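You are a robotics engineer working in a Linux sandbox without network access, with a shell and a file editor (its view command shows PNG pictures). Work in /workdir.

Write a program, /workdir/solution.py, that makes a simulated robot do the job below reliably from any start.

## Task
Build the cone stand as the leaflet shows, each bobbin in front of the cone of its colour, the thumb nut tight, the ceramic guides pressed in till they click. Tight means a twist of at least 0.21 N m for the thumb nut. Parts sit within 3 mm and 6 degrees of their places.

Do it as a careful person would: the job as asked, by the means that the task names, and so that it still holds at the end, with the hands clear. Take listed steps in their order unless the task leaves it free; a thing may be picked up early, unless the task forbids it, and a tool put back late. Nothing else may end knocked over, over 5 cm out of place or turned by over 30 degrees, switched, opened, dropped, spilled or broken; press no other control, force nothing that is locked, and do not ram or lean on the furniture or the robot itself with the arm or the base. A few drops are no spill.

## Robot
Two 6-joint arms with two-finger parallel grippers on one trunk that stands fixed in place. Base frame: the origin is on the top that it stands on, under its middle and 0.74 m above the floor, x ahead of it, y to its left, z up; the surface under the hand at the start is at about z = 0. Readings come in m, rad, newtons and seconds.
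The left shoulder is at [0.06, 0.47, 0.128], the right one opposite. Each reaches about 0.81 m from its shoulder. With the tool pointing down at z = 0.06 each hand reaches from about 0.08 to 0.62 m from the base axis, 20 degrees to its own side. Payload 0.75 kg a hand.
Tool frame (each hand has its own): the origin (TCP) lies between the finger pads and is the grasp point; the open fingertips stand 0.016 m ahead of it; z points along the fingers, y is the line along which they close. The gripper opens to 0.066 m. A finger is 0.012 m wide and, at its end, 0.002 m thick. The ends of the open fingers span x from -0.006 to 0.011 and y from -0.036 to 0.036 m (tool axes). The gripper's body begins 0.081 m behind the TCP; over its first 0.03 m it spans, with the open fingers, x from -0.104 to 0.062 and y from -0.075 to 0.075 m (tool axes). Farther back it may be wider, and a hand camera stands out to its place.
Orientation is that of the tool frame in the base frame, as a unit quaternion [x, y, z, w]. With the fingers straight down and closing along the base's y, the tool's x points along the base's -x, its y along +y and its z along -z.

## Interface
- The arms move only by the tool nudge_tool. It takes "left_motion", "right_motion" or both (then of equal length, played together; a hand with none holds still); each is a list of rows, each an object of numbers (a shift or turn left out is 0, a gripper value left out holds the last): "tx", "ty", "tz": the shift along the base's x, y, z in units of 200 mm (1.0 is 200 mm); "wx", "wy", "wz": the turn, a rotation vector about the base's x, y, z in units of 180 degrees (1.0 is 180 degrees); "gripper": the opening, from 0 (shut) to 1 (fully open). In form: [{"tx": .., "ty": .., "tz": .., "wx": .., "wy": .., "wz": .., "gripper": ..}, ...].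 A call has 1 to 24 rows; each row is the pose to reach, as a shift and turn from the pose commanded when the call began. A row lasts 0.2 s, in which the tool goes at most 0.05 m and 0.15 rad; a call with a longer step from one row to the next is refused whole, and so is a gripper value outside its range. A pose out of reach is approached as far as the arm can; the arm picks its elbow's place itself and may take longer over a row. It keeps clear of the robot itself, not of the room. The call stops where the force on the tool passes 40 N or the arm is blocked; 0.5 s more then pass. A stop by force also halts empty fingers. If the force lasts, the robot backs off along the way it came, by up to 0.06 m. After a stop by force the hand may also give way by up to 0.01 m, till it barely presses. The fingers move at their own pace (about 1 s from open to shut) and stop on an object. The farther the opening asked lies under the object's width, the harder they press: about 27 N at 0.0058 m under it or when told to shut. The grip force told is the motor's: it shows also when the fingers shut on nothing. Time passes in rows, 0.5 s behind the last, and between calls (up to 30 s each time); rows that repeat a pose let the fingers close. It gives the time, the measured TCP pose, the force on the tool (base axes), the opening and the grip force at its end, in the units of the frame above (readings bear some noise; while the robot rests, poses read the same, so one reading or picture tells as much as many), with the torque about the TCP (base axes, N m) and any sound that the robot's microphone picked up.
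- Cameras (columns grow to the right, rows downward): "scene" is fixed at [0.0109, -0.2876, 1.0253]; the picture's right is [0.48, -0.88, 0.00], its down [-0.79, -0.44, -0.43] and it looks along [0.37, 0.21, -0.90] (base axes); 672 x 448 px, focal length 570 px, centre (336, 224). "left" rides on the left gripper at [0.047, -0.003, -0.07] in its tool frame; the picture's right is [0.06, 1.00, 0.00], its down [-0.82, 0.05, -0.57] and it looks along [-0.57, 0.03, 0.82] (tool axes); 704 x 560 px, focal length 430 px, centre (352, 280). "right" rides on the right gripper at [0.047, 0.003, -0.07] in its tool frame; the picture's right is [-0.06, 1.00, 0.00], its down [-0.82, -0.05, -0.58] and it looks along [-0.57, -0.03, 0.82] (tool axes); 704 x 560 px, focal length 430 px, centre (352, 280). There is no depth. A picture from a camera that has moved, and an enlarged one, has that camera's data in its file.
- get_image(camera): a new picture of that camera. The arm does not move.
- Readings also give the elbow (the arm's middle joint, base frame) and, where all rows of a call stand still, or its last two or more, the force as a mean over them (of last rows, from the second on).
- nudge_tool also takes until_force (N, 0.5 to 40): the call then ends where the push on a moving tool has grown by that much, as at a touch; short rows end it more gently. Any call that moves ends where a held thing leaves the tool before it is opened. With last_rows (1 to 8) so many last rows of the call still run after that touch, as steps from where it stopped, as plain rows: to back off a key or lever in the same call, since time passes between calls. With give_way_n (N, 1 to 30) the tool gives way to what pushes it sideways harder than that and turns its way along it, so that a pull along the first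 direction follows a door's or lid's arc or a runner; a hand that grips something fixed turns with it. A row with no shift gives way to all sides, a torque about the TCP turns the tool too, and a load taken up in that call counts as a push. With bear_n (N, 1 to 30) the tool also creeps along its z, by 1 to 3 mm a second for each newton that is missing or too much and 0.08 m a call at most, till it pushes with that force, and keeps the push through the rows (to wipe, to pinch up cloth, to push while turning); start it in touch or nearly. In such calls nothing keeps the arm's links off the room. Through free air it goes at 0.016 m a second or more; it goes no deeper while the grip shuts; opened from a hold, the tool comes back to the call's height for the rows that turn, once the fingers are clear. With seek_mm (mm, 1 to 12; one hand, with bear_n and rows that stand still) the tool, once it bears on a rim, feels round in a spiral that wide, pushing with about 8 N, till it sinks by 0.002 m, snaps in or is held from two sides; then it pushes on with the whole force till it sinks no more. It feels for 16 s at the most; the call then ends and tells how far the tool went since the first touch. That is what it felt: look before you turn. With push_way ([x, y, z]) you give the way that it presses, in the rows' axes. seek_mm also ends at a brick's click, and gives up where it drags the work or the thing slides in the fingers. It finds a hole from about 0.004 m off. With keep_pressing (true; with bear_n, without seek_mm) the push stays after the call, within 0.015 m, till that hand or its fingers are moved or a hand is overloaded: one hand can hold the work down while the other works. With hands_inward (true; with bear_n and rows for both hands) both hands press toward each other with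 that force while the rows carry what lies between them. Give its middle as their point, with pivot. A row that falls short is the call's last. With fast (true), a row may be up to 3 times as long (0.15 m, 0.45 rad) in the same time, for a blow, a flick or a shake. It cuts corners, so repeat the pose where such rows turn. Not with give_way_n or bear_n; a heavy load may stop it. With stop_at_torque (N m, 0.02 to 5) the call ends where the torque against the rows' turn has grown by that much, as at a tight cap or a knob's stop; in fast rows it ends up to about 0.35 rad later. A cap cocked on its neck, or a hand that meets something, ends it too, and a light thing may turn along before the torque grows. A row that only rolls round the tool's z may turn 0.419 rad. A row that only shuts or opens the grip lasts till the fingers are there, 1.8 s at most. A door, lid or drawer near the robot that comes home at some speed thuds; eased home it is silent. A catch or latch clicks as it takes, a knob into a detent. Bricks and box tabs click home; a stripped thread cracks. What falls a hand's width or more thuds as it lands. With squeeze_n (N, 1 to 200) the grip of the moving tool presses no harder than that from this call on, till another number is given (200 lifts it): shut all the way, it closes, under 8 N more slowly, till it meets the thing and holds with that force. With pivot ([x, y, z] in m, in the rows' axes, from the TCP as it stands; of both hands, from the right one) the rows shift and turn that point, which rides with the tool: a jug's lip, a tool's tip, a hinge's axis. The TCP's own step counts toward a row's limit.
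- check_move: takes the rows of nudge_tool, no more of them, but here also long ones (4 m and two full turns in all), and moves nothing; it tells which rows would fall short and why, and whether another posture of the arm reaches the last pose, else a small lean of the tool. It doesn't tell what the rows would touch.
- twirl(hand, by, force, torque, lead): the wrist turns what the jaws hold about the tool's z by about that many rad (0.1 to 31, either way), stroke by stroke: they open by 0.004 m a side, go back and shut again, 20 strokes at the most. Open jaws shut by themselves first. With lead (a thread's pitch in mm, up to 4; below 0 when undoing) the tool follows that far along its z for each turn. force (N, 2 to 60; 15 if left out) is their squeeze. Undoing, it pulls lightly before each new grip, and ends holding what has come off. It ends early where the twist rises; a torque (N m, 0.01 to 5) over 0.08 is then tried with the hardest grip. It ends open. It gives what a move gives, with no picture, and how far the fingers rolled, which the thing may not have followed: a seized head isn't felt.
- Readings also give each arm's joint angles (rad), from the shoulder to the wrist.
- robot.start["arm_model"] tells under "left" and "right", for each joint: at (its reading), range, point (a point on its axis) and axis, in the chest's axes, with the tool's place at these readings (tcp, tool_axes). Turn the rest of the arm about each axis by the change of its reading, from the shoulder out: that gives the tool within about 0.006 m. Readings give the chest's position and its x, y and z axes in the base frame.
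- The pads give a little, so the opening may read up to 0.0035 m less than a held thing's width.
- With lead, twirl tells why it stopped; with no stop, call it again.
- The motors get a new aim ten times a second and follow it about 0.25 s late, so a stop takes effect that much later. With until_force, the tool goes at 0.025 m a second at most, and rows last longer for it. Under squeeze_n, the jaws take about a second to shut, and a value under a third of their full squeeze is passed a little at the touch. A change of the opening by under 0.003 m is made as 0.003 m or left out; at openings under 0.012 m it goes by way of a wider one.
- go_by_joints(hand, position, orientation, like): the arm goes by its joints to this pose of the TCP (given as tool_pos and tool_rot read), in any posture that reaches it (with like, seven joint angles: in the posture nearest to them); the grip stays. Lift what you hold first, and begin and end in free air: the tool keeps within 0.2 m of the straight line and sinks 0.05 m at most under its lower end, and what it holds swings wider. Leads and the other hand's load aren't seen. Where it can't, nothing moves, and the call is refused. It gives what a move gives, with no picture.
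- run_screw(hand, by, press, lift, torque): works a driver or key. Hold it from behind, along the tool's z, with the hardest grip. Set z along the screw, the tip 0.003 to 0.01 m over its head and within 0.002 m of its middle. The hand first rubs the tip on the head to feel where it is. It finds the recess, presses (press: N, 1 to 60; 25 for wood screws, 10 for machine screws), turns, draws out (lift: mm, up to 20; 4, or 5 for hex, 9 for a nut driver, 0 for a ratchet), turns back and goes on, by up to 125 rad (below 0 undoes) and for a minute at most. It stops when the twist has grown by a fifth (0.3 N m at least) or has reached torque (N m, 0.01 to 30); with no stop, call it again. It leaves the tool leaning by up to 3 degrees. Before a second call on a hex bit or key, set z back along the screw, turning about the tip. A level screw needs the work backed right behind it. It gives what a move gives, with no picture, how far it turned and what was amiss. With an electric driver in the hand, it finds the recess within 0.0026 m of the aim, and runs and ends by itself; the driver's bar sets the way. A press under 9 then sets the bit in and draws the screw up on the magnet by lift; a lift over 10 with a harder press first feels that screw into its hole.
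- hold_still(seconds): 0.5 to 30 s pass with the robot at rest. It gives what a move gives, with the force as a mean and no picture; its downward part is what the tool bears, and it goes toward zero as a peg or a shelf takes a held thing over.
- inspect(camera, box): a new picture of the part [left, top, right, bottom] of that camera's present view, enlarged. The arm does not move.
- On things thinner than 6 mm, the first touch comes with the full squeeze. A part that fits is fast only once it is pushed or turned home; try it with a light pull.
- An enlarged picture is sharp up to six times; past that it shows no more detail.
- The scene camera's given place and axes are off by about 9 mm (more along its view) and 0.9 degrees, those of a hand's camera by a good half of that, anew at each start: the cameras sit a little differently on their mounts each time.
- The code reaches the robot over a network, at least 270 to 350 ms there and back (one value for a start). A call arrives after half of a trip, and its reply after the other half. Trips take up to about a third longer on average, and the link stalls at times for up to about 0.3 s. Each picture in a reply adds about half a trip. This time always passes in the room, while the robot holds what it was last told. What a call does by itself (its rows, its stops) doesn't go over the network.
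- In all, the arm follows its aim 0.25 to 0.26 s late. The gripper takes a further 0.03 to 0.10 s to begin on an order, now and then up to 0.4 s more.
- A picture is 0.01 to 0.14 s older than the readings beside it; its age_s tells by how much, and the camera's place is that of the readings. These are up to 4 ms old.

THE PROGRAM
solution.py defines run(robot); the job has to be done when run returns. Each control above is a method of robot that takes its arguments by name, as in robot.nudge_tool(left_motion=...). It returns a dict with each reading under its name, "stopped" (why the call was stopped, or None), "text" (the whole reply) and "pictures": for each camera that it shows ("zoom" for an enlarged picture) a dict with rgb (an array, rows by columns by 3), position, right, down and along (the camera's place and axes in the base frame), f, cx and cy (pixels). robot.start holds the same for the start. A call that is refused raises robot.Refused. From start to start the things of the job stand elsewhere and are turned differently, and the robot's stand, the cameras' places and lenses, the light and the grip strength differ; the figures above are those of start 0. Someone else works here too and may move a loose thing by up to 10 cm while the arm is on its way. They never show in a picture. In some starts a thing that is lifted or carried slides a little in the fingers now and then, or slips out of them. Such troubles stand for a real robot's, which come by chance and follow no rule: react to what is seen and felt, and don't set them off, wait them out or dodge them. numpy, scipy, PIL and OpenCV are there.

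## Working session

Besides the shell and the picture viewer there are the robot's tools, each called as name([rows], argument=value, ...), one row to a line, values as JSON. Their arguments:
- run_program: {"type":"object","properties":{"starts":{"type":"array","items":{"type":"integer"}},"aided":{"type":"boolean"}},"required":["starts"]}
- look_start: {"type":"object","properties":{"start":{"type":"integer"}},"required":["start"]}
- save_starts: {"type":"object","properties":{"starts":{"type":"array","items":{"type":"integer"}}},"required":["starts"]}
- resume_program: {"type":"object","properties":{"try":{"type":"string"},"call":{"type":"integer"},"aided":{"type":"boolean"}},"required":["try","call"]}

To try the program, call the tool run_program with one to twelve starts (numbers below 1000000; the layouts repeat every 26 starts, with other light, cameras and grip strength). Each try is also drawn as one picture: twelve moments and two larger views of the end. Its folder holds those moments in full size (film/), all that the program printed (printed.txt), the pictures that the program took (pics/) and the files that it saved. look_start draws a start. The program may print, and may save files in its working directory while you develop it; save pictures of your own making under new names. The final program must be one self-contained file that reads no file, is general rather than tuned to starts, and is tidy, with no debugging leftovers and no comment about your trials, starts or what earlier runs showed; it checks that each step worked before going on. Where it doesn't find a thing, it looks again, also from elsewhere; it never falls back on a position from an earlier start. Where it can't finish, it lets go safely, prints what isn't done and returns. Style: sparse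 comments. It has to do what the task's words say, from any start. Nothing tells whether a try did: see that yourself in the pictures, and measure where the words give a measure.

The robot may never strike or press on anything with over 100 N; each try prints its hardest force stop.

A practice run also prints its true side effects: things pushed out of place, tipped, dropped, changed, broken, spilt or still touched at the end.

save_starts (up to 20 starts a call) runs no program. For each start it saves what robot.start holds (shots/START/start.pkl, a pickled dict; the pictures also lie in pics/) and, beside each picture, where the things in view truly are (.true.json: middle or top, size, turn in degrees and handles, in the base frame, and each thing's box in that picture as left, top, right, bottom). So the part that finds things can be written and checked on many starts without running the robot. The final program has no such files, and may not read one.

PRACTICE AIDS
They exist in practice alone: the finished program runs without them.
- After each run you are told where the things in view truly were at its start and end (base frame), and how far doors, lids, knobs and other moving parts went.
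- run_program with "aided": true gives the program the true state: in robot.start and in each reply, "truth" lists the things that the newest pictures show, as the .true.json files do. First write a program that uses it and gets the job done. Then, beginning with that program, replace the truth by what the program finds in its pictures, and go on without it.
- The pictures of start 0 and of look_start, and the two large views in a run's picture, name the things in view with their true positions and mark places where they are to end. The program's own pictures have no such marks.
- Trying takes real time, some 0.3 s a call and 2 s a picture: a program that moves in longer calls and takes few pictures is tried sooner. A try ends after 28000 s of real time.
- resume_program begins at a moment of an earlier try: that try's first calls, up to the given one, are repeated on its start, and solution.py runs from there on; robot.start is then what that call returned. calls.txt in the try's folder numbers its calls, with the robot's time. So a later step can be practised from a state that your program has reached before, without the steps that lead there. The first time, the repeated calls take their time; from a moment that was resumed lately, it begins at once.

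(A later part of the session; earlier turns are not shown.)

```bash
cd /workdir && wc -l src/*.py
```

```text
   288 src/a_geom.py
   134 src/b_parts.py
   105 src/c_belief.py
   293 src/d_vision.py
   282 src/e_arm.py
   149 src/f_eyes.py
   167 src/g_hands.py
   269 src/h_find.py
   180 src/i_plan.py
   273 src/j_handle.py
   350 src/k_job.py
  2490 total
```

```bash
cd /workdir && cat src/k_job.py
```

```text
# ---------------------------------------------------------------- the job

# Per kind, in the leaflet's order: parent, places on it, height of the foot, entry and drop.
SEATS = {
    'bobbin': ('base', PINS, PLATE_TOP, 15.9, 0), 'spindle': ('base', BOSSES, PLATE_TOP, 17.9, 0),
    'dish': ('spindle', [(0, 0)] * 2, 17.9, 87.1, 0), 'felt': ('spindle', [(0, 0)] * 2, 21.9, 83.1, 11),
    'holder': ('spindle', [(0, 0)] * 2, 27.9, 77.1, 0), 'cone': ('spindle', [(0, 0)] * 2, 27.9, 77.1, 2),
    'mast': ('base', [SOCKET], PLATE_TOP, 27.9, 0), 'guide arm': ('mast', [(0, 0)], 200, 24.2, 0),
    'washer': ('mast', [(0, 0)], 209, 15.2, 0.5), 'nut': ('mast', [(0, 0)], 213, 12, 8),
    'guide': ('guide arm', ((-68, 0), (68, 0)), 2, 7, 1.5),
}
# Tightening the nut drags the guide arm round, so that is set on turned the other way; in degrees.
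LEADS = {'guide arm': 2.7}
SIDES = ('brown', 'blue')
COVERED = ('spindle', 'dish', 'felt', 'holder', 'washer')


class Job(Handler):
    WOUND, UNWOUND = -2.7, 2.4

    def __init__(self, robot):
        super().__init__(robot)
        self.todo = [(kind, side) for kind, seat in SEATS.items() for side in range(len(seat[1]))]
        self.placed = {('base', 0): self.base}
        self.faults = []

    # -- the base

    def base_cost(self, T):
        """How hard it is for the left hand to reach both spindles and for the right to work on top, beside the camera's pole."""
        bosses, socket = apply(T, np.c_[BOSSES, (0, 0)] * MM), apply(T, np.r_[SOCKET, 0] * MM)
        left = np.linalg.norm((bosses - self.left.shoulder)[:, :2], axis=1).max()
        return left + 4 * max(norm((socket - self.right.shoulder)[:2]) - 0.435, 0) + max(0.2 - socket[0], 2 * (0.152 - bosses[:, 0].min()), 0)

    def slide_route(self):
        """Poses along which the base can slide to its handiest free place. It follows a turn only while it slides."""
        start, cell = self.base.T, 0.006
        rim = Box((-120, -65, 0), (120, 65, 0)).skin(0.015)
        rim = rim[(np.abs(rim[:, :2]) > (0.119, 0.064)).any(1)]
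        grid = np.mgrid[0:0.58:cell, -0.42:0.2:cell]
        P = np.c_[grid.reshape(2, -1).T, np.full(grid[0].size, 0.007)]
        free = [t.shape.distance(apply(inv(t.T), P)) for t in self.known() if t is not self.base]
        free = np.min(free + [self.fixed_room(P), self.leaflet_room(P)], 0).reshape(grid[0].shape)

        def room(T):
            return map_coordinates(free, (apply(T, rim)[:, :2] + (0, 0.42)).T / cell, order=1).min()

        least = min(0.012, room(start) - MM)
        ends = [flat_pose(x, y, start[2, 3], yaw_of(start) + turn * DEG) for x in spaced(0.16, 0.3, 0.01)
                for y in spaced(-0.17, 0.0, 0.01) for turn in range(-50, 51, 10)]
        vias = [np.array([x, start[1, 3] + y]) for x in np.r_[start[0, 3], 0.17:0.39:0.03] for y in (0, -0.02, 0.02)]
        for end in sorted(ends, key=lambda T: self.base_cost(T) + 0.025 * norm(gap(T, start)[3:])):
            if room(end) < 0.015:
                continue
            turn, (a, b) = gap(end, start)[5], (start[:2, 3], end[:2, 3])
            for via in sorted(vias, key=lambda p: norm(p - a) + norm(b - p)):
                marks = np.cumsum([0, norm(via - a) + 1e-6, norm(b - via) + 1e-6])
                if marks[2] > 0.3 * abs(turn):
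                    way = [flat_pose(*[np.interp(s, marks, c) for c in zip(a, via, b)], start[2, 3], yaw_of(start) + turn * s / marks[2])
                           for s in spaced(0, marks[2], 0.008)[1:]]
                    if all(room(T) > least for T in way):
                        return way
        return [start]

    def slide_base(self, way):
        """The base is too heavy to lift, so it is slid by its socket."""
        arm, base = self.right, self.base
        holds = [pose(np.r_[SOCKET, 24] * MM - R @ TIP, R) for tilt in (0, 10, 20, 30) for heading in (0, 90, 180, 270)
                 for R in [hand_axes(heading * DEG, tilt * DEG)]]
        costs = [self.cheapest(arm, None, base.T, [h], 0.05, 0.044)[0]
                 + max(self.cheapest(arm, base, T, [h], 0.05, 0.044)[0] for T in way[::-4]) for h in holds]
        if np.isinf(min(costs)):
            raise NoWay('the hand cannot get at the base')
        hold = holds[np.argmin(costs)]
        self.use(arm)
        self.travel(arm, raised(base.T @ hold, 0.04), 0.044)
        self.glance(arm, base)
        arm.go(base.T @ hold, 0.012)
        arm.settle(base.T @ hold)
        arm.grip(0, squeeze_n=200)
        if abs(arm.opening - 0.028) > 4 * MM:
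            raise Trouble('the fingers missed the socket')
        hold, lead = inv(base.T) @ arm.tool, np.zeros(6)
        try:
            for T in way[3::4] + way[-1:]:
                goal = shifted(raised(T @ hold, 0.007), lead)
                if arm.go(goal, 0.008, learn=False) or not 0.024 < arm.opening < 0.034:
                    break
                lead = np.clip(gap(goal, arm.tool), -0.014, 0.014) * (1, 1, 0, 0, 0, 1)
        finally:
            arm.follow([arm.q], learn=False)
            T = arm.tool @ inv(hold)
            base.put(flat_pose(T[0, 3], T[1, 3], base.T[2, 3], yaw_of(T)), doubt((4, 4, 0.5), (0.1, 0.1, 4)))
        self.open_and_rise(arm, 0.046)

    def open_and_rise(self, arm, opening):
        arm.grip(opening)
        self.lift(arm, 0.06)

    def place_base(self):
        self.locate(self.base)
        for slides in range(6):
            self.find_strays()
            way = self.slide_route()
            if self.base_cost(self.base.T) < self.base_cost(way[-1]) + 0.025 + 0.02 * slides:
                return
            try:
                self.slide_base(way)
            except Trouble as trouble:
                print(f'{trouble}; trying again')
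                self.open_and_rise(self.right, 0.05)
            self.locate(self.base)

    # -- the thumb nut

    def turn_nut(self, arm, angle, push=0.0, **options):
        stud, start = pose(arm.load.T[:3, 3], self.placed['mast', 0].T[:3, :3]), raised(arm.tool, -push)
        path = [arm.q]
        for a in spaced(0, angle, 0.14)[1:]:
            q = arm.joints_for(stud @ flat_pose(0, 0, -a * PITCH / (2 * np.pi), -a) @ inv(stud) @ start, path[-1])
            if q is None:
                break
            path.append(q)
        return arm.follow(path[1:] or path, learn=False, idle=0.02, **options)

    def leave_nut(self, arm, nut, seat):
        height, arm.load = seat.offset(nut)[2], None
        arm.grip(0.043)
        nut.put(seat.at(height), doubt((0.3, 0.3, 1.5), 1), seat.parent)
        self.jostle(seat.parent)

    def start_nut(self, arm, nut, seat):
        """Bears down and turns, so that the thread catches before the nut is let go."""
        def bear_down():
            arm.go(self.aim(arm, seat, 3.5 * MM, arm.tool[:3, :3]), 0.004, learn=False)

        try:
            bear_down()
            self.turn_nut(arm, min(self.UNWOUND - arm.q[5], np.pi), 3 * MM, stop_at_torque=0.15)
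            if seat.offset(nut)[2] > seat.drop:
                bear_down()
        except Trouble as trouble:
            print(trouble)
        self.leave_nut(arm, nut, seat)

    def nut_hold(self, arm, nut):
        axes = turn_onto(arm.tool[:3, 2], -nut.parent.axis) @ arm.tool[:3, :3]
        return pose(nut.at(z=HOLDS['nut'][0]) - axes[:, 2] * TIP[2], axes)

    def regrip_nut(self, arm, nut):
        arm.follow([np.r_[arm.q[:5], a] for a in spaced(arm.q[5], self.WOUND, 0.14)])
        self.glance(arm, nut, doubt((2, 2, 3), 2), doubt((4, 4, 8), 3))
        arm.settle(self.nut_hold(arm, nut), 0.7 * MM)
        self.take_up(arm, nut)

    def return_to_nut(self, arm, nut, seat):
        """Finds the top of the mast afresh. Where the nut is still on it, the open hand goes back over it."""
        seat.parent.loosen(doubt(0.5, (1.5, 1.5, 2)))
        nut.put(seat.at(0.005), doubt((0.5, 0.5, 4), 1), seat.parent)
        for nth in (0, 3, 6):
            view = self.view_of(arm, nut.middle, 0.2, nth)
            if view and nut in view.shown:
                self.travel(arm, raised(self.nut_hold(arm, nut), 0.035), 0.043)
                arm.go(self.nut_hold(arm, nut), 0.012)
                return True
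        nut.known = nut.fitted = False
        return False

    def tighten(self, arm):
        """Turns on in small steps till the twist is ample or the fingers slip. Returns the twist read."""
        twists = [0.0, 0.0]
        for _ in range(12):
            self.turn_nut(arm, 0.045)
            twists.append(-arm.twist)
            if min(twists[-2:]) > 0.38:
                break
        return float(np.mean(sorted(twists)[-2:]))

    def screw_down(self, arm, nut, seat):
        """Returns the twist that the seated nut was given, less the wrist's own friction."""
        drags, twists = [0.05], []
        for _ in range(24):
            self.regrip_nut(arm, nut)
            if not self.turn_nut(arm, self.UNWOUND - arm.q[5], stop_at_torque=0.13):
                drags.append(-arm.twist)
            elif seat.offset(nut)[2] < 2.5 * MM:
                twists.append(self.tighten(arm) - np.median(drags))
            self.leave_nut(arm, nut, seat)
            if max(twists, default=0) > 0.26 or sum(t > 0.15 for t in twists) == 3:
                break
        self.open_and_rise(arm, 0.043)
        self.check_seated(arm, nut, seat)
        return max(twists, default=0)

    def fit_nut(self, nut, seat):
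        arm = self.right
        for attempt in range(5):
            try:
                if not (attempt and self.return_to_nut(arm, nut, seat)):
                    self.fit_part(nut, seat, self.start_nut)
                twist = self.screw_down(arm, nut, seat)
                if twist < 0.21:
                    self.faults.append(f'the thumb nut is not tight ({twist:.2f} N m)')
                return
            except Trouble as trouble:
                print(f'{trouble}; trying again')
                arm.load = None
                self.open_and_rise(arm, 0.05)
        raise Lost('the thumb nut could not be screwed down')

    # -- the guides

    def press(self, arm, guide, seat):
        """Presses on the guide with shut fingertips till it clicks. It jams unless the push is central, so a
        tilted tip has its low corner set into the funnel. The mast leans that way under the push."""
        outwards = unit(seat.at()[:3, 3] - seat.parent.at(z=2))
        crown = seat.at(guide.shape.high[2])
        for step in (180, 15):
            holds = [pose(-R @ (nail, 0, 16.7) * MM, R) for tilt, nail in ((0, 4), (8, 7.5), (15, 7.8))
                     for heading in range(0, 360, step) for R in [hand_axes(heading * DEG, tilt * DEG)]]
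            hold = self.cheapest(arm, guide, crown, holds, 0.025, 0.02)[1]
            if hold is not None:
                break
        else:
            raise NoWay('the fingers cannot get at the guide')

        def tool(height):
            return seat.at(guide.shape.high[2] + height) @ hold

        self.travel(arm, tool(0.018), 0.025)
        self.glance(arm, guide, doubt((1, 1, 3), 2))
        arm.grip(0, squeeze_n=200)
        arm.settle(tool(0.005))
        rest = arm.force[2]
        for depth in spaced(0.004, 0.032, 0.004):
            stopped = arm.go(pose(outwards * min(0.3 * depth, 0.005)) @ tool(-depth), 0.003, learn=False)
            if stopped or arm.clicked or arm.force[2] - rest > 25:
                break
        arm.go(tool(0.015), 0.008, learn=False)
        self.jostle(seat.parent)
        self.lift(arm, 0.01, 0.025)

    def fit_guide(self, guide, seat):
        self.left.clicked = self.right.clicked = False
        for _ in range(6):
            if guide.parent is not seat.parent or not guide.known:
                self.fit_part(guide, seat, self.release)
            try:
                if not self.clicked(guide):
                    self.press(self.worker, guide, seat)
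            except Trouble as trouble:
                print(f'{trouble}; trying again')
                self.lift(self.worker, 0.04)
                if not self.clicked(guide):
                    guide.fitted = False
                    self.locate(guide)
                    guide.fitted = guide.parent is seat.parent
            if self.clicked(guide):
                return guide.put(seat.at(), doubt(0.3, 0.5), seat.parent)
        self.faults.append('a ceramic guide has not clicked home')

    def square_up(self):
        """The mast has play in its socket; a pinch of the flat fingertips sets the guide arm square with the base."""
        arm, bar = self.right, self.placed['guide arm', 0]
        holds = [pose(EX * x * MM) @ hold_on(bar, hand_axes(heading * DEG, tilt * DEG), False)
                 for x in (-39, 39) for heading in (0, 180) for tilt in (0, 10)]
        for nth in range(4):
            self.jostle(bar)
            view = self.view_of(arm, bar.middle, 0.2, nth)
            if not view or bar not in view.shown:
                continue
            skew = wrap(yaw_of(inv(self.base.T) @ bar.T), np.pi)
            beyond = flat_pose(0, 0, 0, -(1.5 + 0.4 * nth) * skew)
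            hold = self.cheapest(arm, bar, bar.T @ beyond, holds, 0.035, 0.04)[1]
            if abs(skew) < 1.3 * DEG or hold is None:
                return
            self.travel(arm, raised(bar.T @ beyond @ hold, 0.035), 0.04)
            self.glance(arm, bar)
            arm.go(bar.T @ beyond @ hold, 0.012)
            arm.settle(bar.T @ beyond @ hold)
            arm.grip(0, squeeze_n=15)
            self.open_and_rise(arm, 0.04)
            bar.parent.correct(np.r_[np.zeros(5), -skew / 2])
            bar.parent.loosen(doubt(0, (0, 0, 2)))

    # -- step by step

    def part_for(self, kind, side):
        loose = sorted((t for t in self.things if t.kind == kind and not t.fitted), key=lambda t: not t.known)
        if len(COLOURS[kind]) == 1:
            return loose[0]
        for _ in range(3):
            match = [t for t in loose if t.colour == SIDES[side]]
            if len(match) == 1:
                return match[0]
            for thing in loose:
                thing.colour = None
                self.locate(thing)
        raise Lost(f'no {SIDES[side]} {kind} can be told')

    def step(self, kind, side):
        parent, places, z, entry, drop = SEATS[kind]
        seat = Seat(self.placed[parent, side if parent == 'spindle' else 0], *places[side], z, entry, drop, LEADS.get(kind, 0))
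        part = self.part_for(kind, side)
        if kind == 'nut':
            self.fit_nut(part, seat)
        elif kind == 'guide':
            self.fit_guide(part, seat)
        else:
            self.fit_part(part, seat, self.release_centred if kind == 'cone' else self.release)
        self.placed[kind, side] = part

    def build(self):
        while self.todo:
            self.step(*self.todo[0])
            self.todo.pop(0)
        self.square_up()
        self.audit()

    def audit(self):
        """Looks once more at all that shows on the finished stand."""
        unseen = {part: f'{kind} {side + 1}' for (kind, side), part in self.placed.items() if kind not in COVERED}
        for nth, arm, distance in product((0, 4), (self.right, self.left), (0.22, 0.33)):
            for part in reversed(list(unseen)):
                view = part in unseen and self.view_of(arm, part.middle, distance, nth)
                for thing in view.shown if view else []:
                    unseen.pop(thing, None)
        self.faults += [f'{name} does not show in its place' for name in unseen.values()]

    def withdraw(self):
        """Lays down what is still held and takes both hands clear."""
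        for arm in sorted(self.arms, key=lambda arm: arm.parked):
            for action in (self.put_aside, self.park) if arm.load else (self.park,):
                try:
                    action(arm)
                except Trouble as trouble:
                    print(trouble)


def run(robot):
    job = Job(robot)
    try:
        job.survey()
        job.place_base()
        job.build()
    except (Trouble, Lost) as trouble:
        print(f'Stopped: {trouble}')
    job.withdraw()
    undone = job.faults + [f'{kind} {side + 1} is not fitted' for kind, side in job.todo]
    print('Not done: ' + '; '.join(undone) if undone else 'The cone stand is built.')
```

```bash
cd /workdir && cat src/j_handle.py
```

```text
# ---------------------------------------------------------------- handling things

class Handler(Planner):
    """Picks things up and sets them into their seats."""

    def __init__(self, robot):
        super().__init__(robot)
        self.worker, self.origin = self.right, None

    def glance(self, arm, thing, *slacks):
        """A close look, in which the thing has to show. It may have moved within the slacks, the least first."""
        view = self.look(arm)
        for slack in slacks or [None]:
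            if slack is not None:
                self.recheck(view, thing, slack)
            shown, missing = self.track(view)
            if thing in shown:
                break
        else:
            raise Trouble(f'the {thing.kind} does not show where it should be')
        if self.base in missing and self.base.sought:
            raise Trouble('the base does not show where it should be')

    def see_load(self, arm):
        """The load may have slid or turned between the fingers."""
        part = arm.load
        pivot = TIP - part.local[:3, 3]
        part.loosen(doubt((0.3, 0.05, 0.3), (0.1, 0.5, 0.1), pivot))
        self.glance(arm, part, doubt((4, 0.3, 4), (3, 12, 3), pivot), doubt((8, 0.5, 12), (5, 25, 5), pivot))

    def jostle(self, thing):
        """What has been touched may have shifted within its play."""
        if thing.large:
            thing.loosen(doubt((0.2, 0.2, 0) if thing is self.base else (1, 1, 0), (0, 0, 0.2)))
        else:
            for other in self.known():
                if other is thing or other.parent is thing:
                    other.loosen(doubt(0.2, (0.4, 0.4, 1.2)))
            if thing.parent is not None:
                self.jostle(thing.parent)

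    def pick(self, arm, part, hold, spare):
        axes, rise = (part.T @ hold)[:3, :3], self.rise(part, part.T)
        slack = doubt((4, 4, 1), 3, part.T[:3, :3] @ part.shape.centre)

        def tool():
            return pose(apply(part.T, apply(hold, TIP)) - axes @ TIP, axes)

        above = max(apply(part.T, part.shape.skin)[:, 2].max() - apply(tool(), TIP)[2], 0) + 0.012
        self.use(arm)
        self.travel(arm, raised(tool(), above + 0.015), min(HOLDS[part.kind][1] * MM + spare + 2 * MM, arm.FULL))
        self.glance(arm, part, slack)
        arm.settle(raised(tool(), above), 1.5 * MM)
        self.glance(arm, part, slack)
        arm.go(tool(), 0.012)
        if norm(gap(tool(), arm.tool)[:3]) > 5 * MM:
            raise Trouble(f'the fingers do not get round the {part.kind}')
        arm.settle(tool())
        self.origin = part.T, part.parent
        self.take_up(arm, part)
        self.jostle(self.origin[1] or self.trays[arm])
        self.lift(arm, rise)

    def take_up(self, arm, part):
        arm.grip(0, squeeze_n=SQUEEZE.get(part.kind, 200))
        if not arm.holds(part):
            raise Trouble(f'the fingers closed to {arm.opening / MM:.0f} mm on the {part.kind}')
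        local = inv(arm.tool) @ part.T
        grip = apply(local, EZ * HOLDS[part.kind][0] * MM)
        local[1, 3] -= grip[1]
        part.reset(arm.hand, local, doubt((1, 0.3, 1), (1.5, 2, 1.5), grip * (1, 0, 1) - local[:3, 3]))
        if part.kind in SQUEEZE:
            part.shape = Squashed(part.shape, local[1, :3], arm.opening / HOLDS[part.kind][1] / MM)
        arm.load = part

    def aim(self, arm, seat, height, axes):
        """The tool pose, near these axes, that has the load in line with its seat and so far above it."""
        part, target = arm.load, seat.at(height)
        R = axes @ part.local[:3, :3]
        R = turn_onto(R[:, 2], target[:3, 2]) @ R
        period = HOLDS[part.kind][2]
        if period:
            R = rot(target[:3, 2] * wrap(rotvec(target[:3, :3] @ R.T) @ target[:3, 2], period * DEG)) @ R
        return pose(target[:3, 3], R) @ inv(part.local)

    def bring(self, arm, seat):
        """Carries the load to just above a seat. Returns the hand's axes there."""
        part, axes = arm.load, None
        for _ in range(3):
            hold = inv(part.local)
            end = self.way_in(arm, part, hold, seat)[1]
            if end is None:
                raise NoWay(f'the {part.kind} cannot be set down as it is held')
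            axes = (seat.at() @ end)[:3, :3]
            self.travel(arm, self.aim(arm, seat, seat.entry + 0.02, axes))
            self.see_load(arm)
            change = gap(inv(part.local), hold)
            if norm(change[:3]) < 4 * MM and norm(change[3:]) < 6 * DEG:
                break
        return axes

    def line_up(self, arm, seat, axes):
        for height in (6, 4, 6, 4):
            arm.go(self.aim(arm, seat, seat.entry + height * MM, axes), 0.008)
            if norm(seat.offset(arm.load)[:2]) < 0.8 * MM:
                break

    def dip(self, arm, seat, axes, swirl, lead):
        """Down into the seat; a swirl first rubs the load lightly round on the rim."""
        goals = [pose(swirl * min(3 * t, 1) * rot(EZ * 4 * np.pi * t)[0]) @ self.aim(arm, seat, seat.entry - 4 * MM * t, axes)
                 for t in np.linspace(0, 1, 17 if swirl else 0)]
        depth, path = max(seat.entry - 0.007, min(seat.drop, seat.entry - 0.006)), [arm.q]
        for goal in goals + [self.aim(arm, seat, depth, axes)]:
            path += arm.line(pose(lead) @ goal, path[-1], 0.004) or []
        arm.follow(path[1:] or path, learn=False)

    def mate(self, arm, seat):
        """Feels the load into its seat: line up, dip in, and where it lands on a rim, look again and allow for the drift."""
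        part, axes, lead = arm.load, self.bring(arm, seat), np.zeros(3)
        arm.go(self.aim(arm, seat, seat.entry + 0.01, axes), 0.008)
        for swirl in (0, 1.2, 0, 2, 1.2, 2.8, 2):
            self.see_load(arm)
            self.line_up(arm, seat, axes)
            self.dip(arm, seat, axes, swirl * MM, lead)
            if seat.offset(part)[2] < seat.entry - 3 * MM:
                self.see_load(arm)
                if seat.offset(part)[2] < seat.entry - 2.5 * MM and self.slide_home(arm, seat, axes):
                    return
            if not swirl:
                lead = np.clip(lead - 0.7 * seat.at()[:3, :2] @ seat.offset(part)[:2], -2 * MM, 2 * MM)
            self.jostle(seat.parent)
            arm.go(self.aim(arm, seat, seat.entry + 0.008, axes), 0.008, learn=False)
        raise Trouble(f'the {part.kind} does not go in')

    def open_width(self, arm, part):
        return min((HOLDS[part.kind][1] + 6) * MM, arm.FULL)

    def lowest(self, arm, seat, axes):
        """The least height over its seat at which the load can be let go with room for the fingers."""
        opening = self.open_width(arm, arm.load)
        return next((height for height in spaced(seat.drop, seat.drop + 0.012, MM)
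                     if self.hand_room(arm, self.aim(arm, seat, height, axes), opening) > 0.3 * seat.drop), seat.drop)

    def slide_home(self, arm, seat, axes):
        for extra in (0, 2, 5):
            low = self.lowest(arm, seat, axes)
            if seat.offset(arm.load)[2] < low + 1.5 * MM + 0.2 * seat.drop:
                return True
            arm.go(self.aim(arm, seat, low - extra * MM, axes), 0.01, learn=False)
            self.see_load(arm)
        return seat.offset(arm.load)[2] < self.lowest(arm, seat, axes) + 2.5 * MM

    def let_go(self, arm, T, cov, parent=None):
        part, arm.load = arm.load, None
        for _ in range(3):
            arm.grip(self.open_width(arm, part))
            if arm.opening > self.open_width(arm, part) - 3 * MM:
                break
            arm.grip(0)
            self.lift(arm, 0.006)
        part.put(T, cov, parent)
        part.shape = SHAPES[part.kind]
        self.lift(arm, max(apply(T, part.shape.skin)[:, 2].max() - apply(arm.tool, TIP)[2], 0) + 0.02)

    def lay_down(self, arm, spot):
        part, axes = arm.load, self.bring(arm, spot)
        arm.go(self.aim(arm, spot, spot.drop + 6 * MM, axes), 0.01)
        arm.go(self.aim(arm, spot, spot.drop, axes), 0.004, learn=False)
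        self.let_go(arm, raised(part.T, spot.T[2, 3] - part.T[2, 3]), doubt((2, 2, 1), 3))

    def put_aside(self, arm):
        """Puts the load back into its block, or down on any free place."""
        part = arm.load
        if part.kind in SLENDER:
            home = Seat(self.trays[part.arm], *part.home, SLENDER[part.kind])
            if self.way_in(arm, part, inv(part.local), home)[1] is not None:
                self.mate(arm, home)
                return self.release(arm, part, home)
        for drop in (0, 4 * MM, 10 * MM):
            for place in islice(self.places(arm, part), 8):
                for spot in self.standing(arm, part, place, drop) + self.lying(arm, part, place, drop):
                    if self.way_in(arm, part, inv(part.local), spot)[1] is not None:
                        return self.lay_down(arm, spot)
        raise NoWay(f'there is no place to lay the {part.kind} down')

    def release(self, arm, part, seat):
        self.let_go(arm, seat.at() @ flat_pose(0, 0, 0, seat.turn(part)), doubt((0.3, 0.3, 1.5), 1.0), seat.parent)
        self.check_seated(arm, part, seat)

    def release_centred(self, arm, part, seat):
        """For a part with much play in its seat."""
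        for near in spaced(0.8, 1.5, 0.1) * MM:
            offset = seat.offset(part)
            if norm(offset[:2]) < near:
                break
            arm.go(self.aim(arm, seat, np.clip(offset[2] + MM / 2, seat.drop, 0.006), arm.tool[:3, :3]), 0.004, learn=False)
            self.see_load(arm)
        self.let_go(arm, seat.at() @ pose(seat.offset(part) * (1, 1, 0)), doubt(1.5, 1.0), seat.parent)
        self.check_seated(arm, part, seat)

    def check_seated(self, arm, part, seat):
        self.jostle(seat.parent)
        self.glance(arm, part, doubt((1, 1, 8), 4))
        if not seat.has(part):
            raise Trouble(f'the {part.kind} sits {norm(seat.offset(part)) / MM:.0f} mm off its place')

    def note_loss(self, arm, seat):
        """A thing that has slipped out is first sought where it would fall to."""
        part, arm.load = arm.load, None
        part.shape = SHAPES[part.kind]
        x, y, _ = part.middle
        for T, parent in (self.origin, (seat.at(), seat.parent)):
            if norm(apply(T, part.shape.centre)[:2] - (x, y)) < 0.015:
                return part.put(T, doubt((2, 2, 3), 2), parent)
        part.put(resting(part.shape, 0, 0, x, y, self.level_at(x, y)), doubt(5, 5))
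        part.known = False

    def clicked(self, part):
        """A guide that has clicked home is fast, and must not be pulled at."""
        return part.kind == 'guide' and any(arm.clicked for arm in self.arms)

    def recover(self, arm, part, seat):
        """Brings the hand back to free air, holding the part only if it truly is in the fingers."""
        if arm.load and self.clicked(part):
            self.let_go(arm, seat.at(), doubt(0.5, 1), seat.parent)
        if arm.load:
            arm.grip(0)
            if not arm.holds(part):
                self.note_loss(arm, seat)
        if arm.load:
            self.lift(arm, self.rise(part, part.T))
        else:
            arm.grip(min(max(arm.opening + 6 * MM, (HOLDS[part.kind][1] + 8) * MM), arm.FULL))
            self.lift(arm, 0.05)

    def fetch(self, part, seat):
        """Gets the part into a hand that can seat it. Returns that arm, or None where the part is in its seat."""
        for trip in range(5):
            if not self.clicked(part):
                self.locate(part)
            if self.clicked(part) or seat.has(part):
                return part.put(seat.at() @ flat_pose(0, 0, 0, seat.turn(part)), doubt(0.7, 1.0), seat.parent)
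            arm, (hold, spare), goal = self.choose(part, seat, trip < 3)
            self.worker = arm
            self.pick(arm, part, hold, spare)
            if goal is seat:
                return arm
            self.lay_down(arm, goal)
        raise Trouble(f'the {part.kind} cannot be brought into reach')

    def fit_part(self, part, seat, finish):
        """Seats a part, taking it up again after any mishap."""
        failures, self.worker = 0, part.arm
        for _ in range(10):
            try:
                self.find_strays()
                if self.worker.load and failures % 2 == 0:
                    self.put_aside(self.worker)
                arm = self.worker if self.worker.load else self.fetch(part, seat)
                if arm:
                    self.mate(arm, seat)
                    finish(arm, part, seat)
                part.fitted = True
                return
            except Trouble as trouble:
                print(f'{trouble}; trying again')
                self.barred.append(self.aimed)
                failures = failures + 1 if self.worker.load else 0
                try:
                    self.recover(self.worker, part, seat)
                except Trouble:
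                    self.recover(self.worker, part, seat)
        raise Lost(f'the {part.kind} could not be fitted')
```

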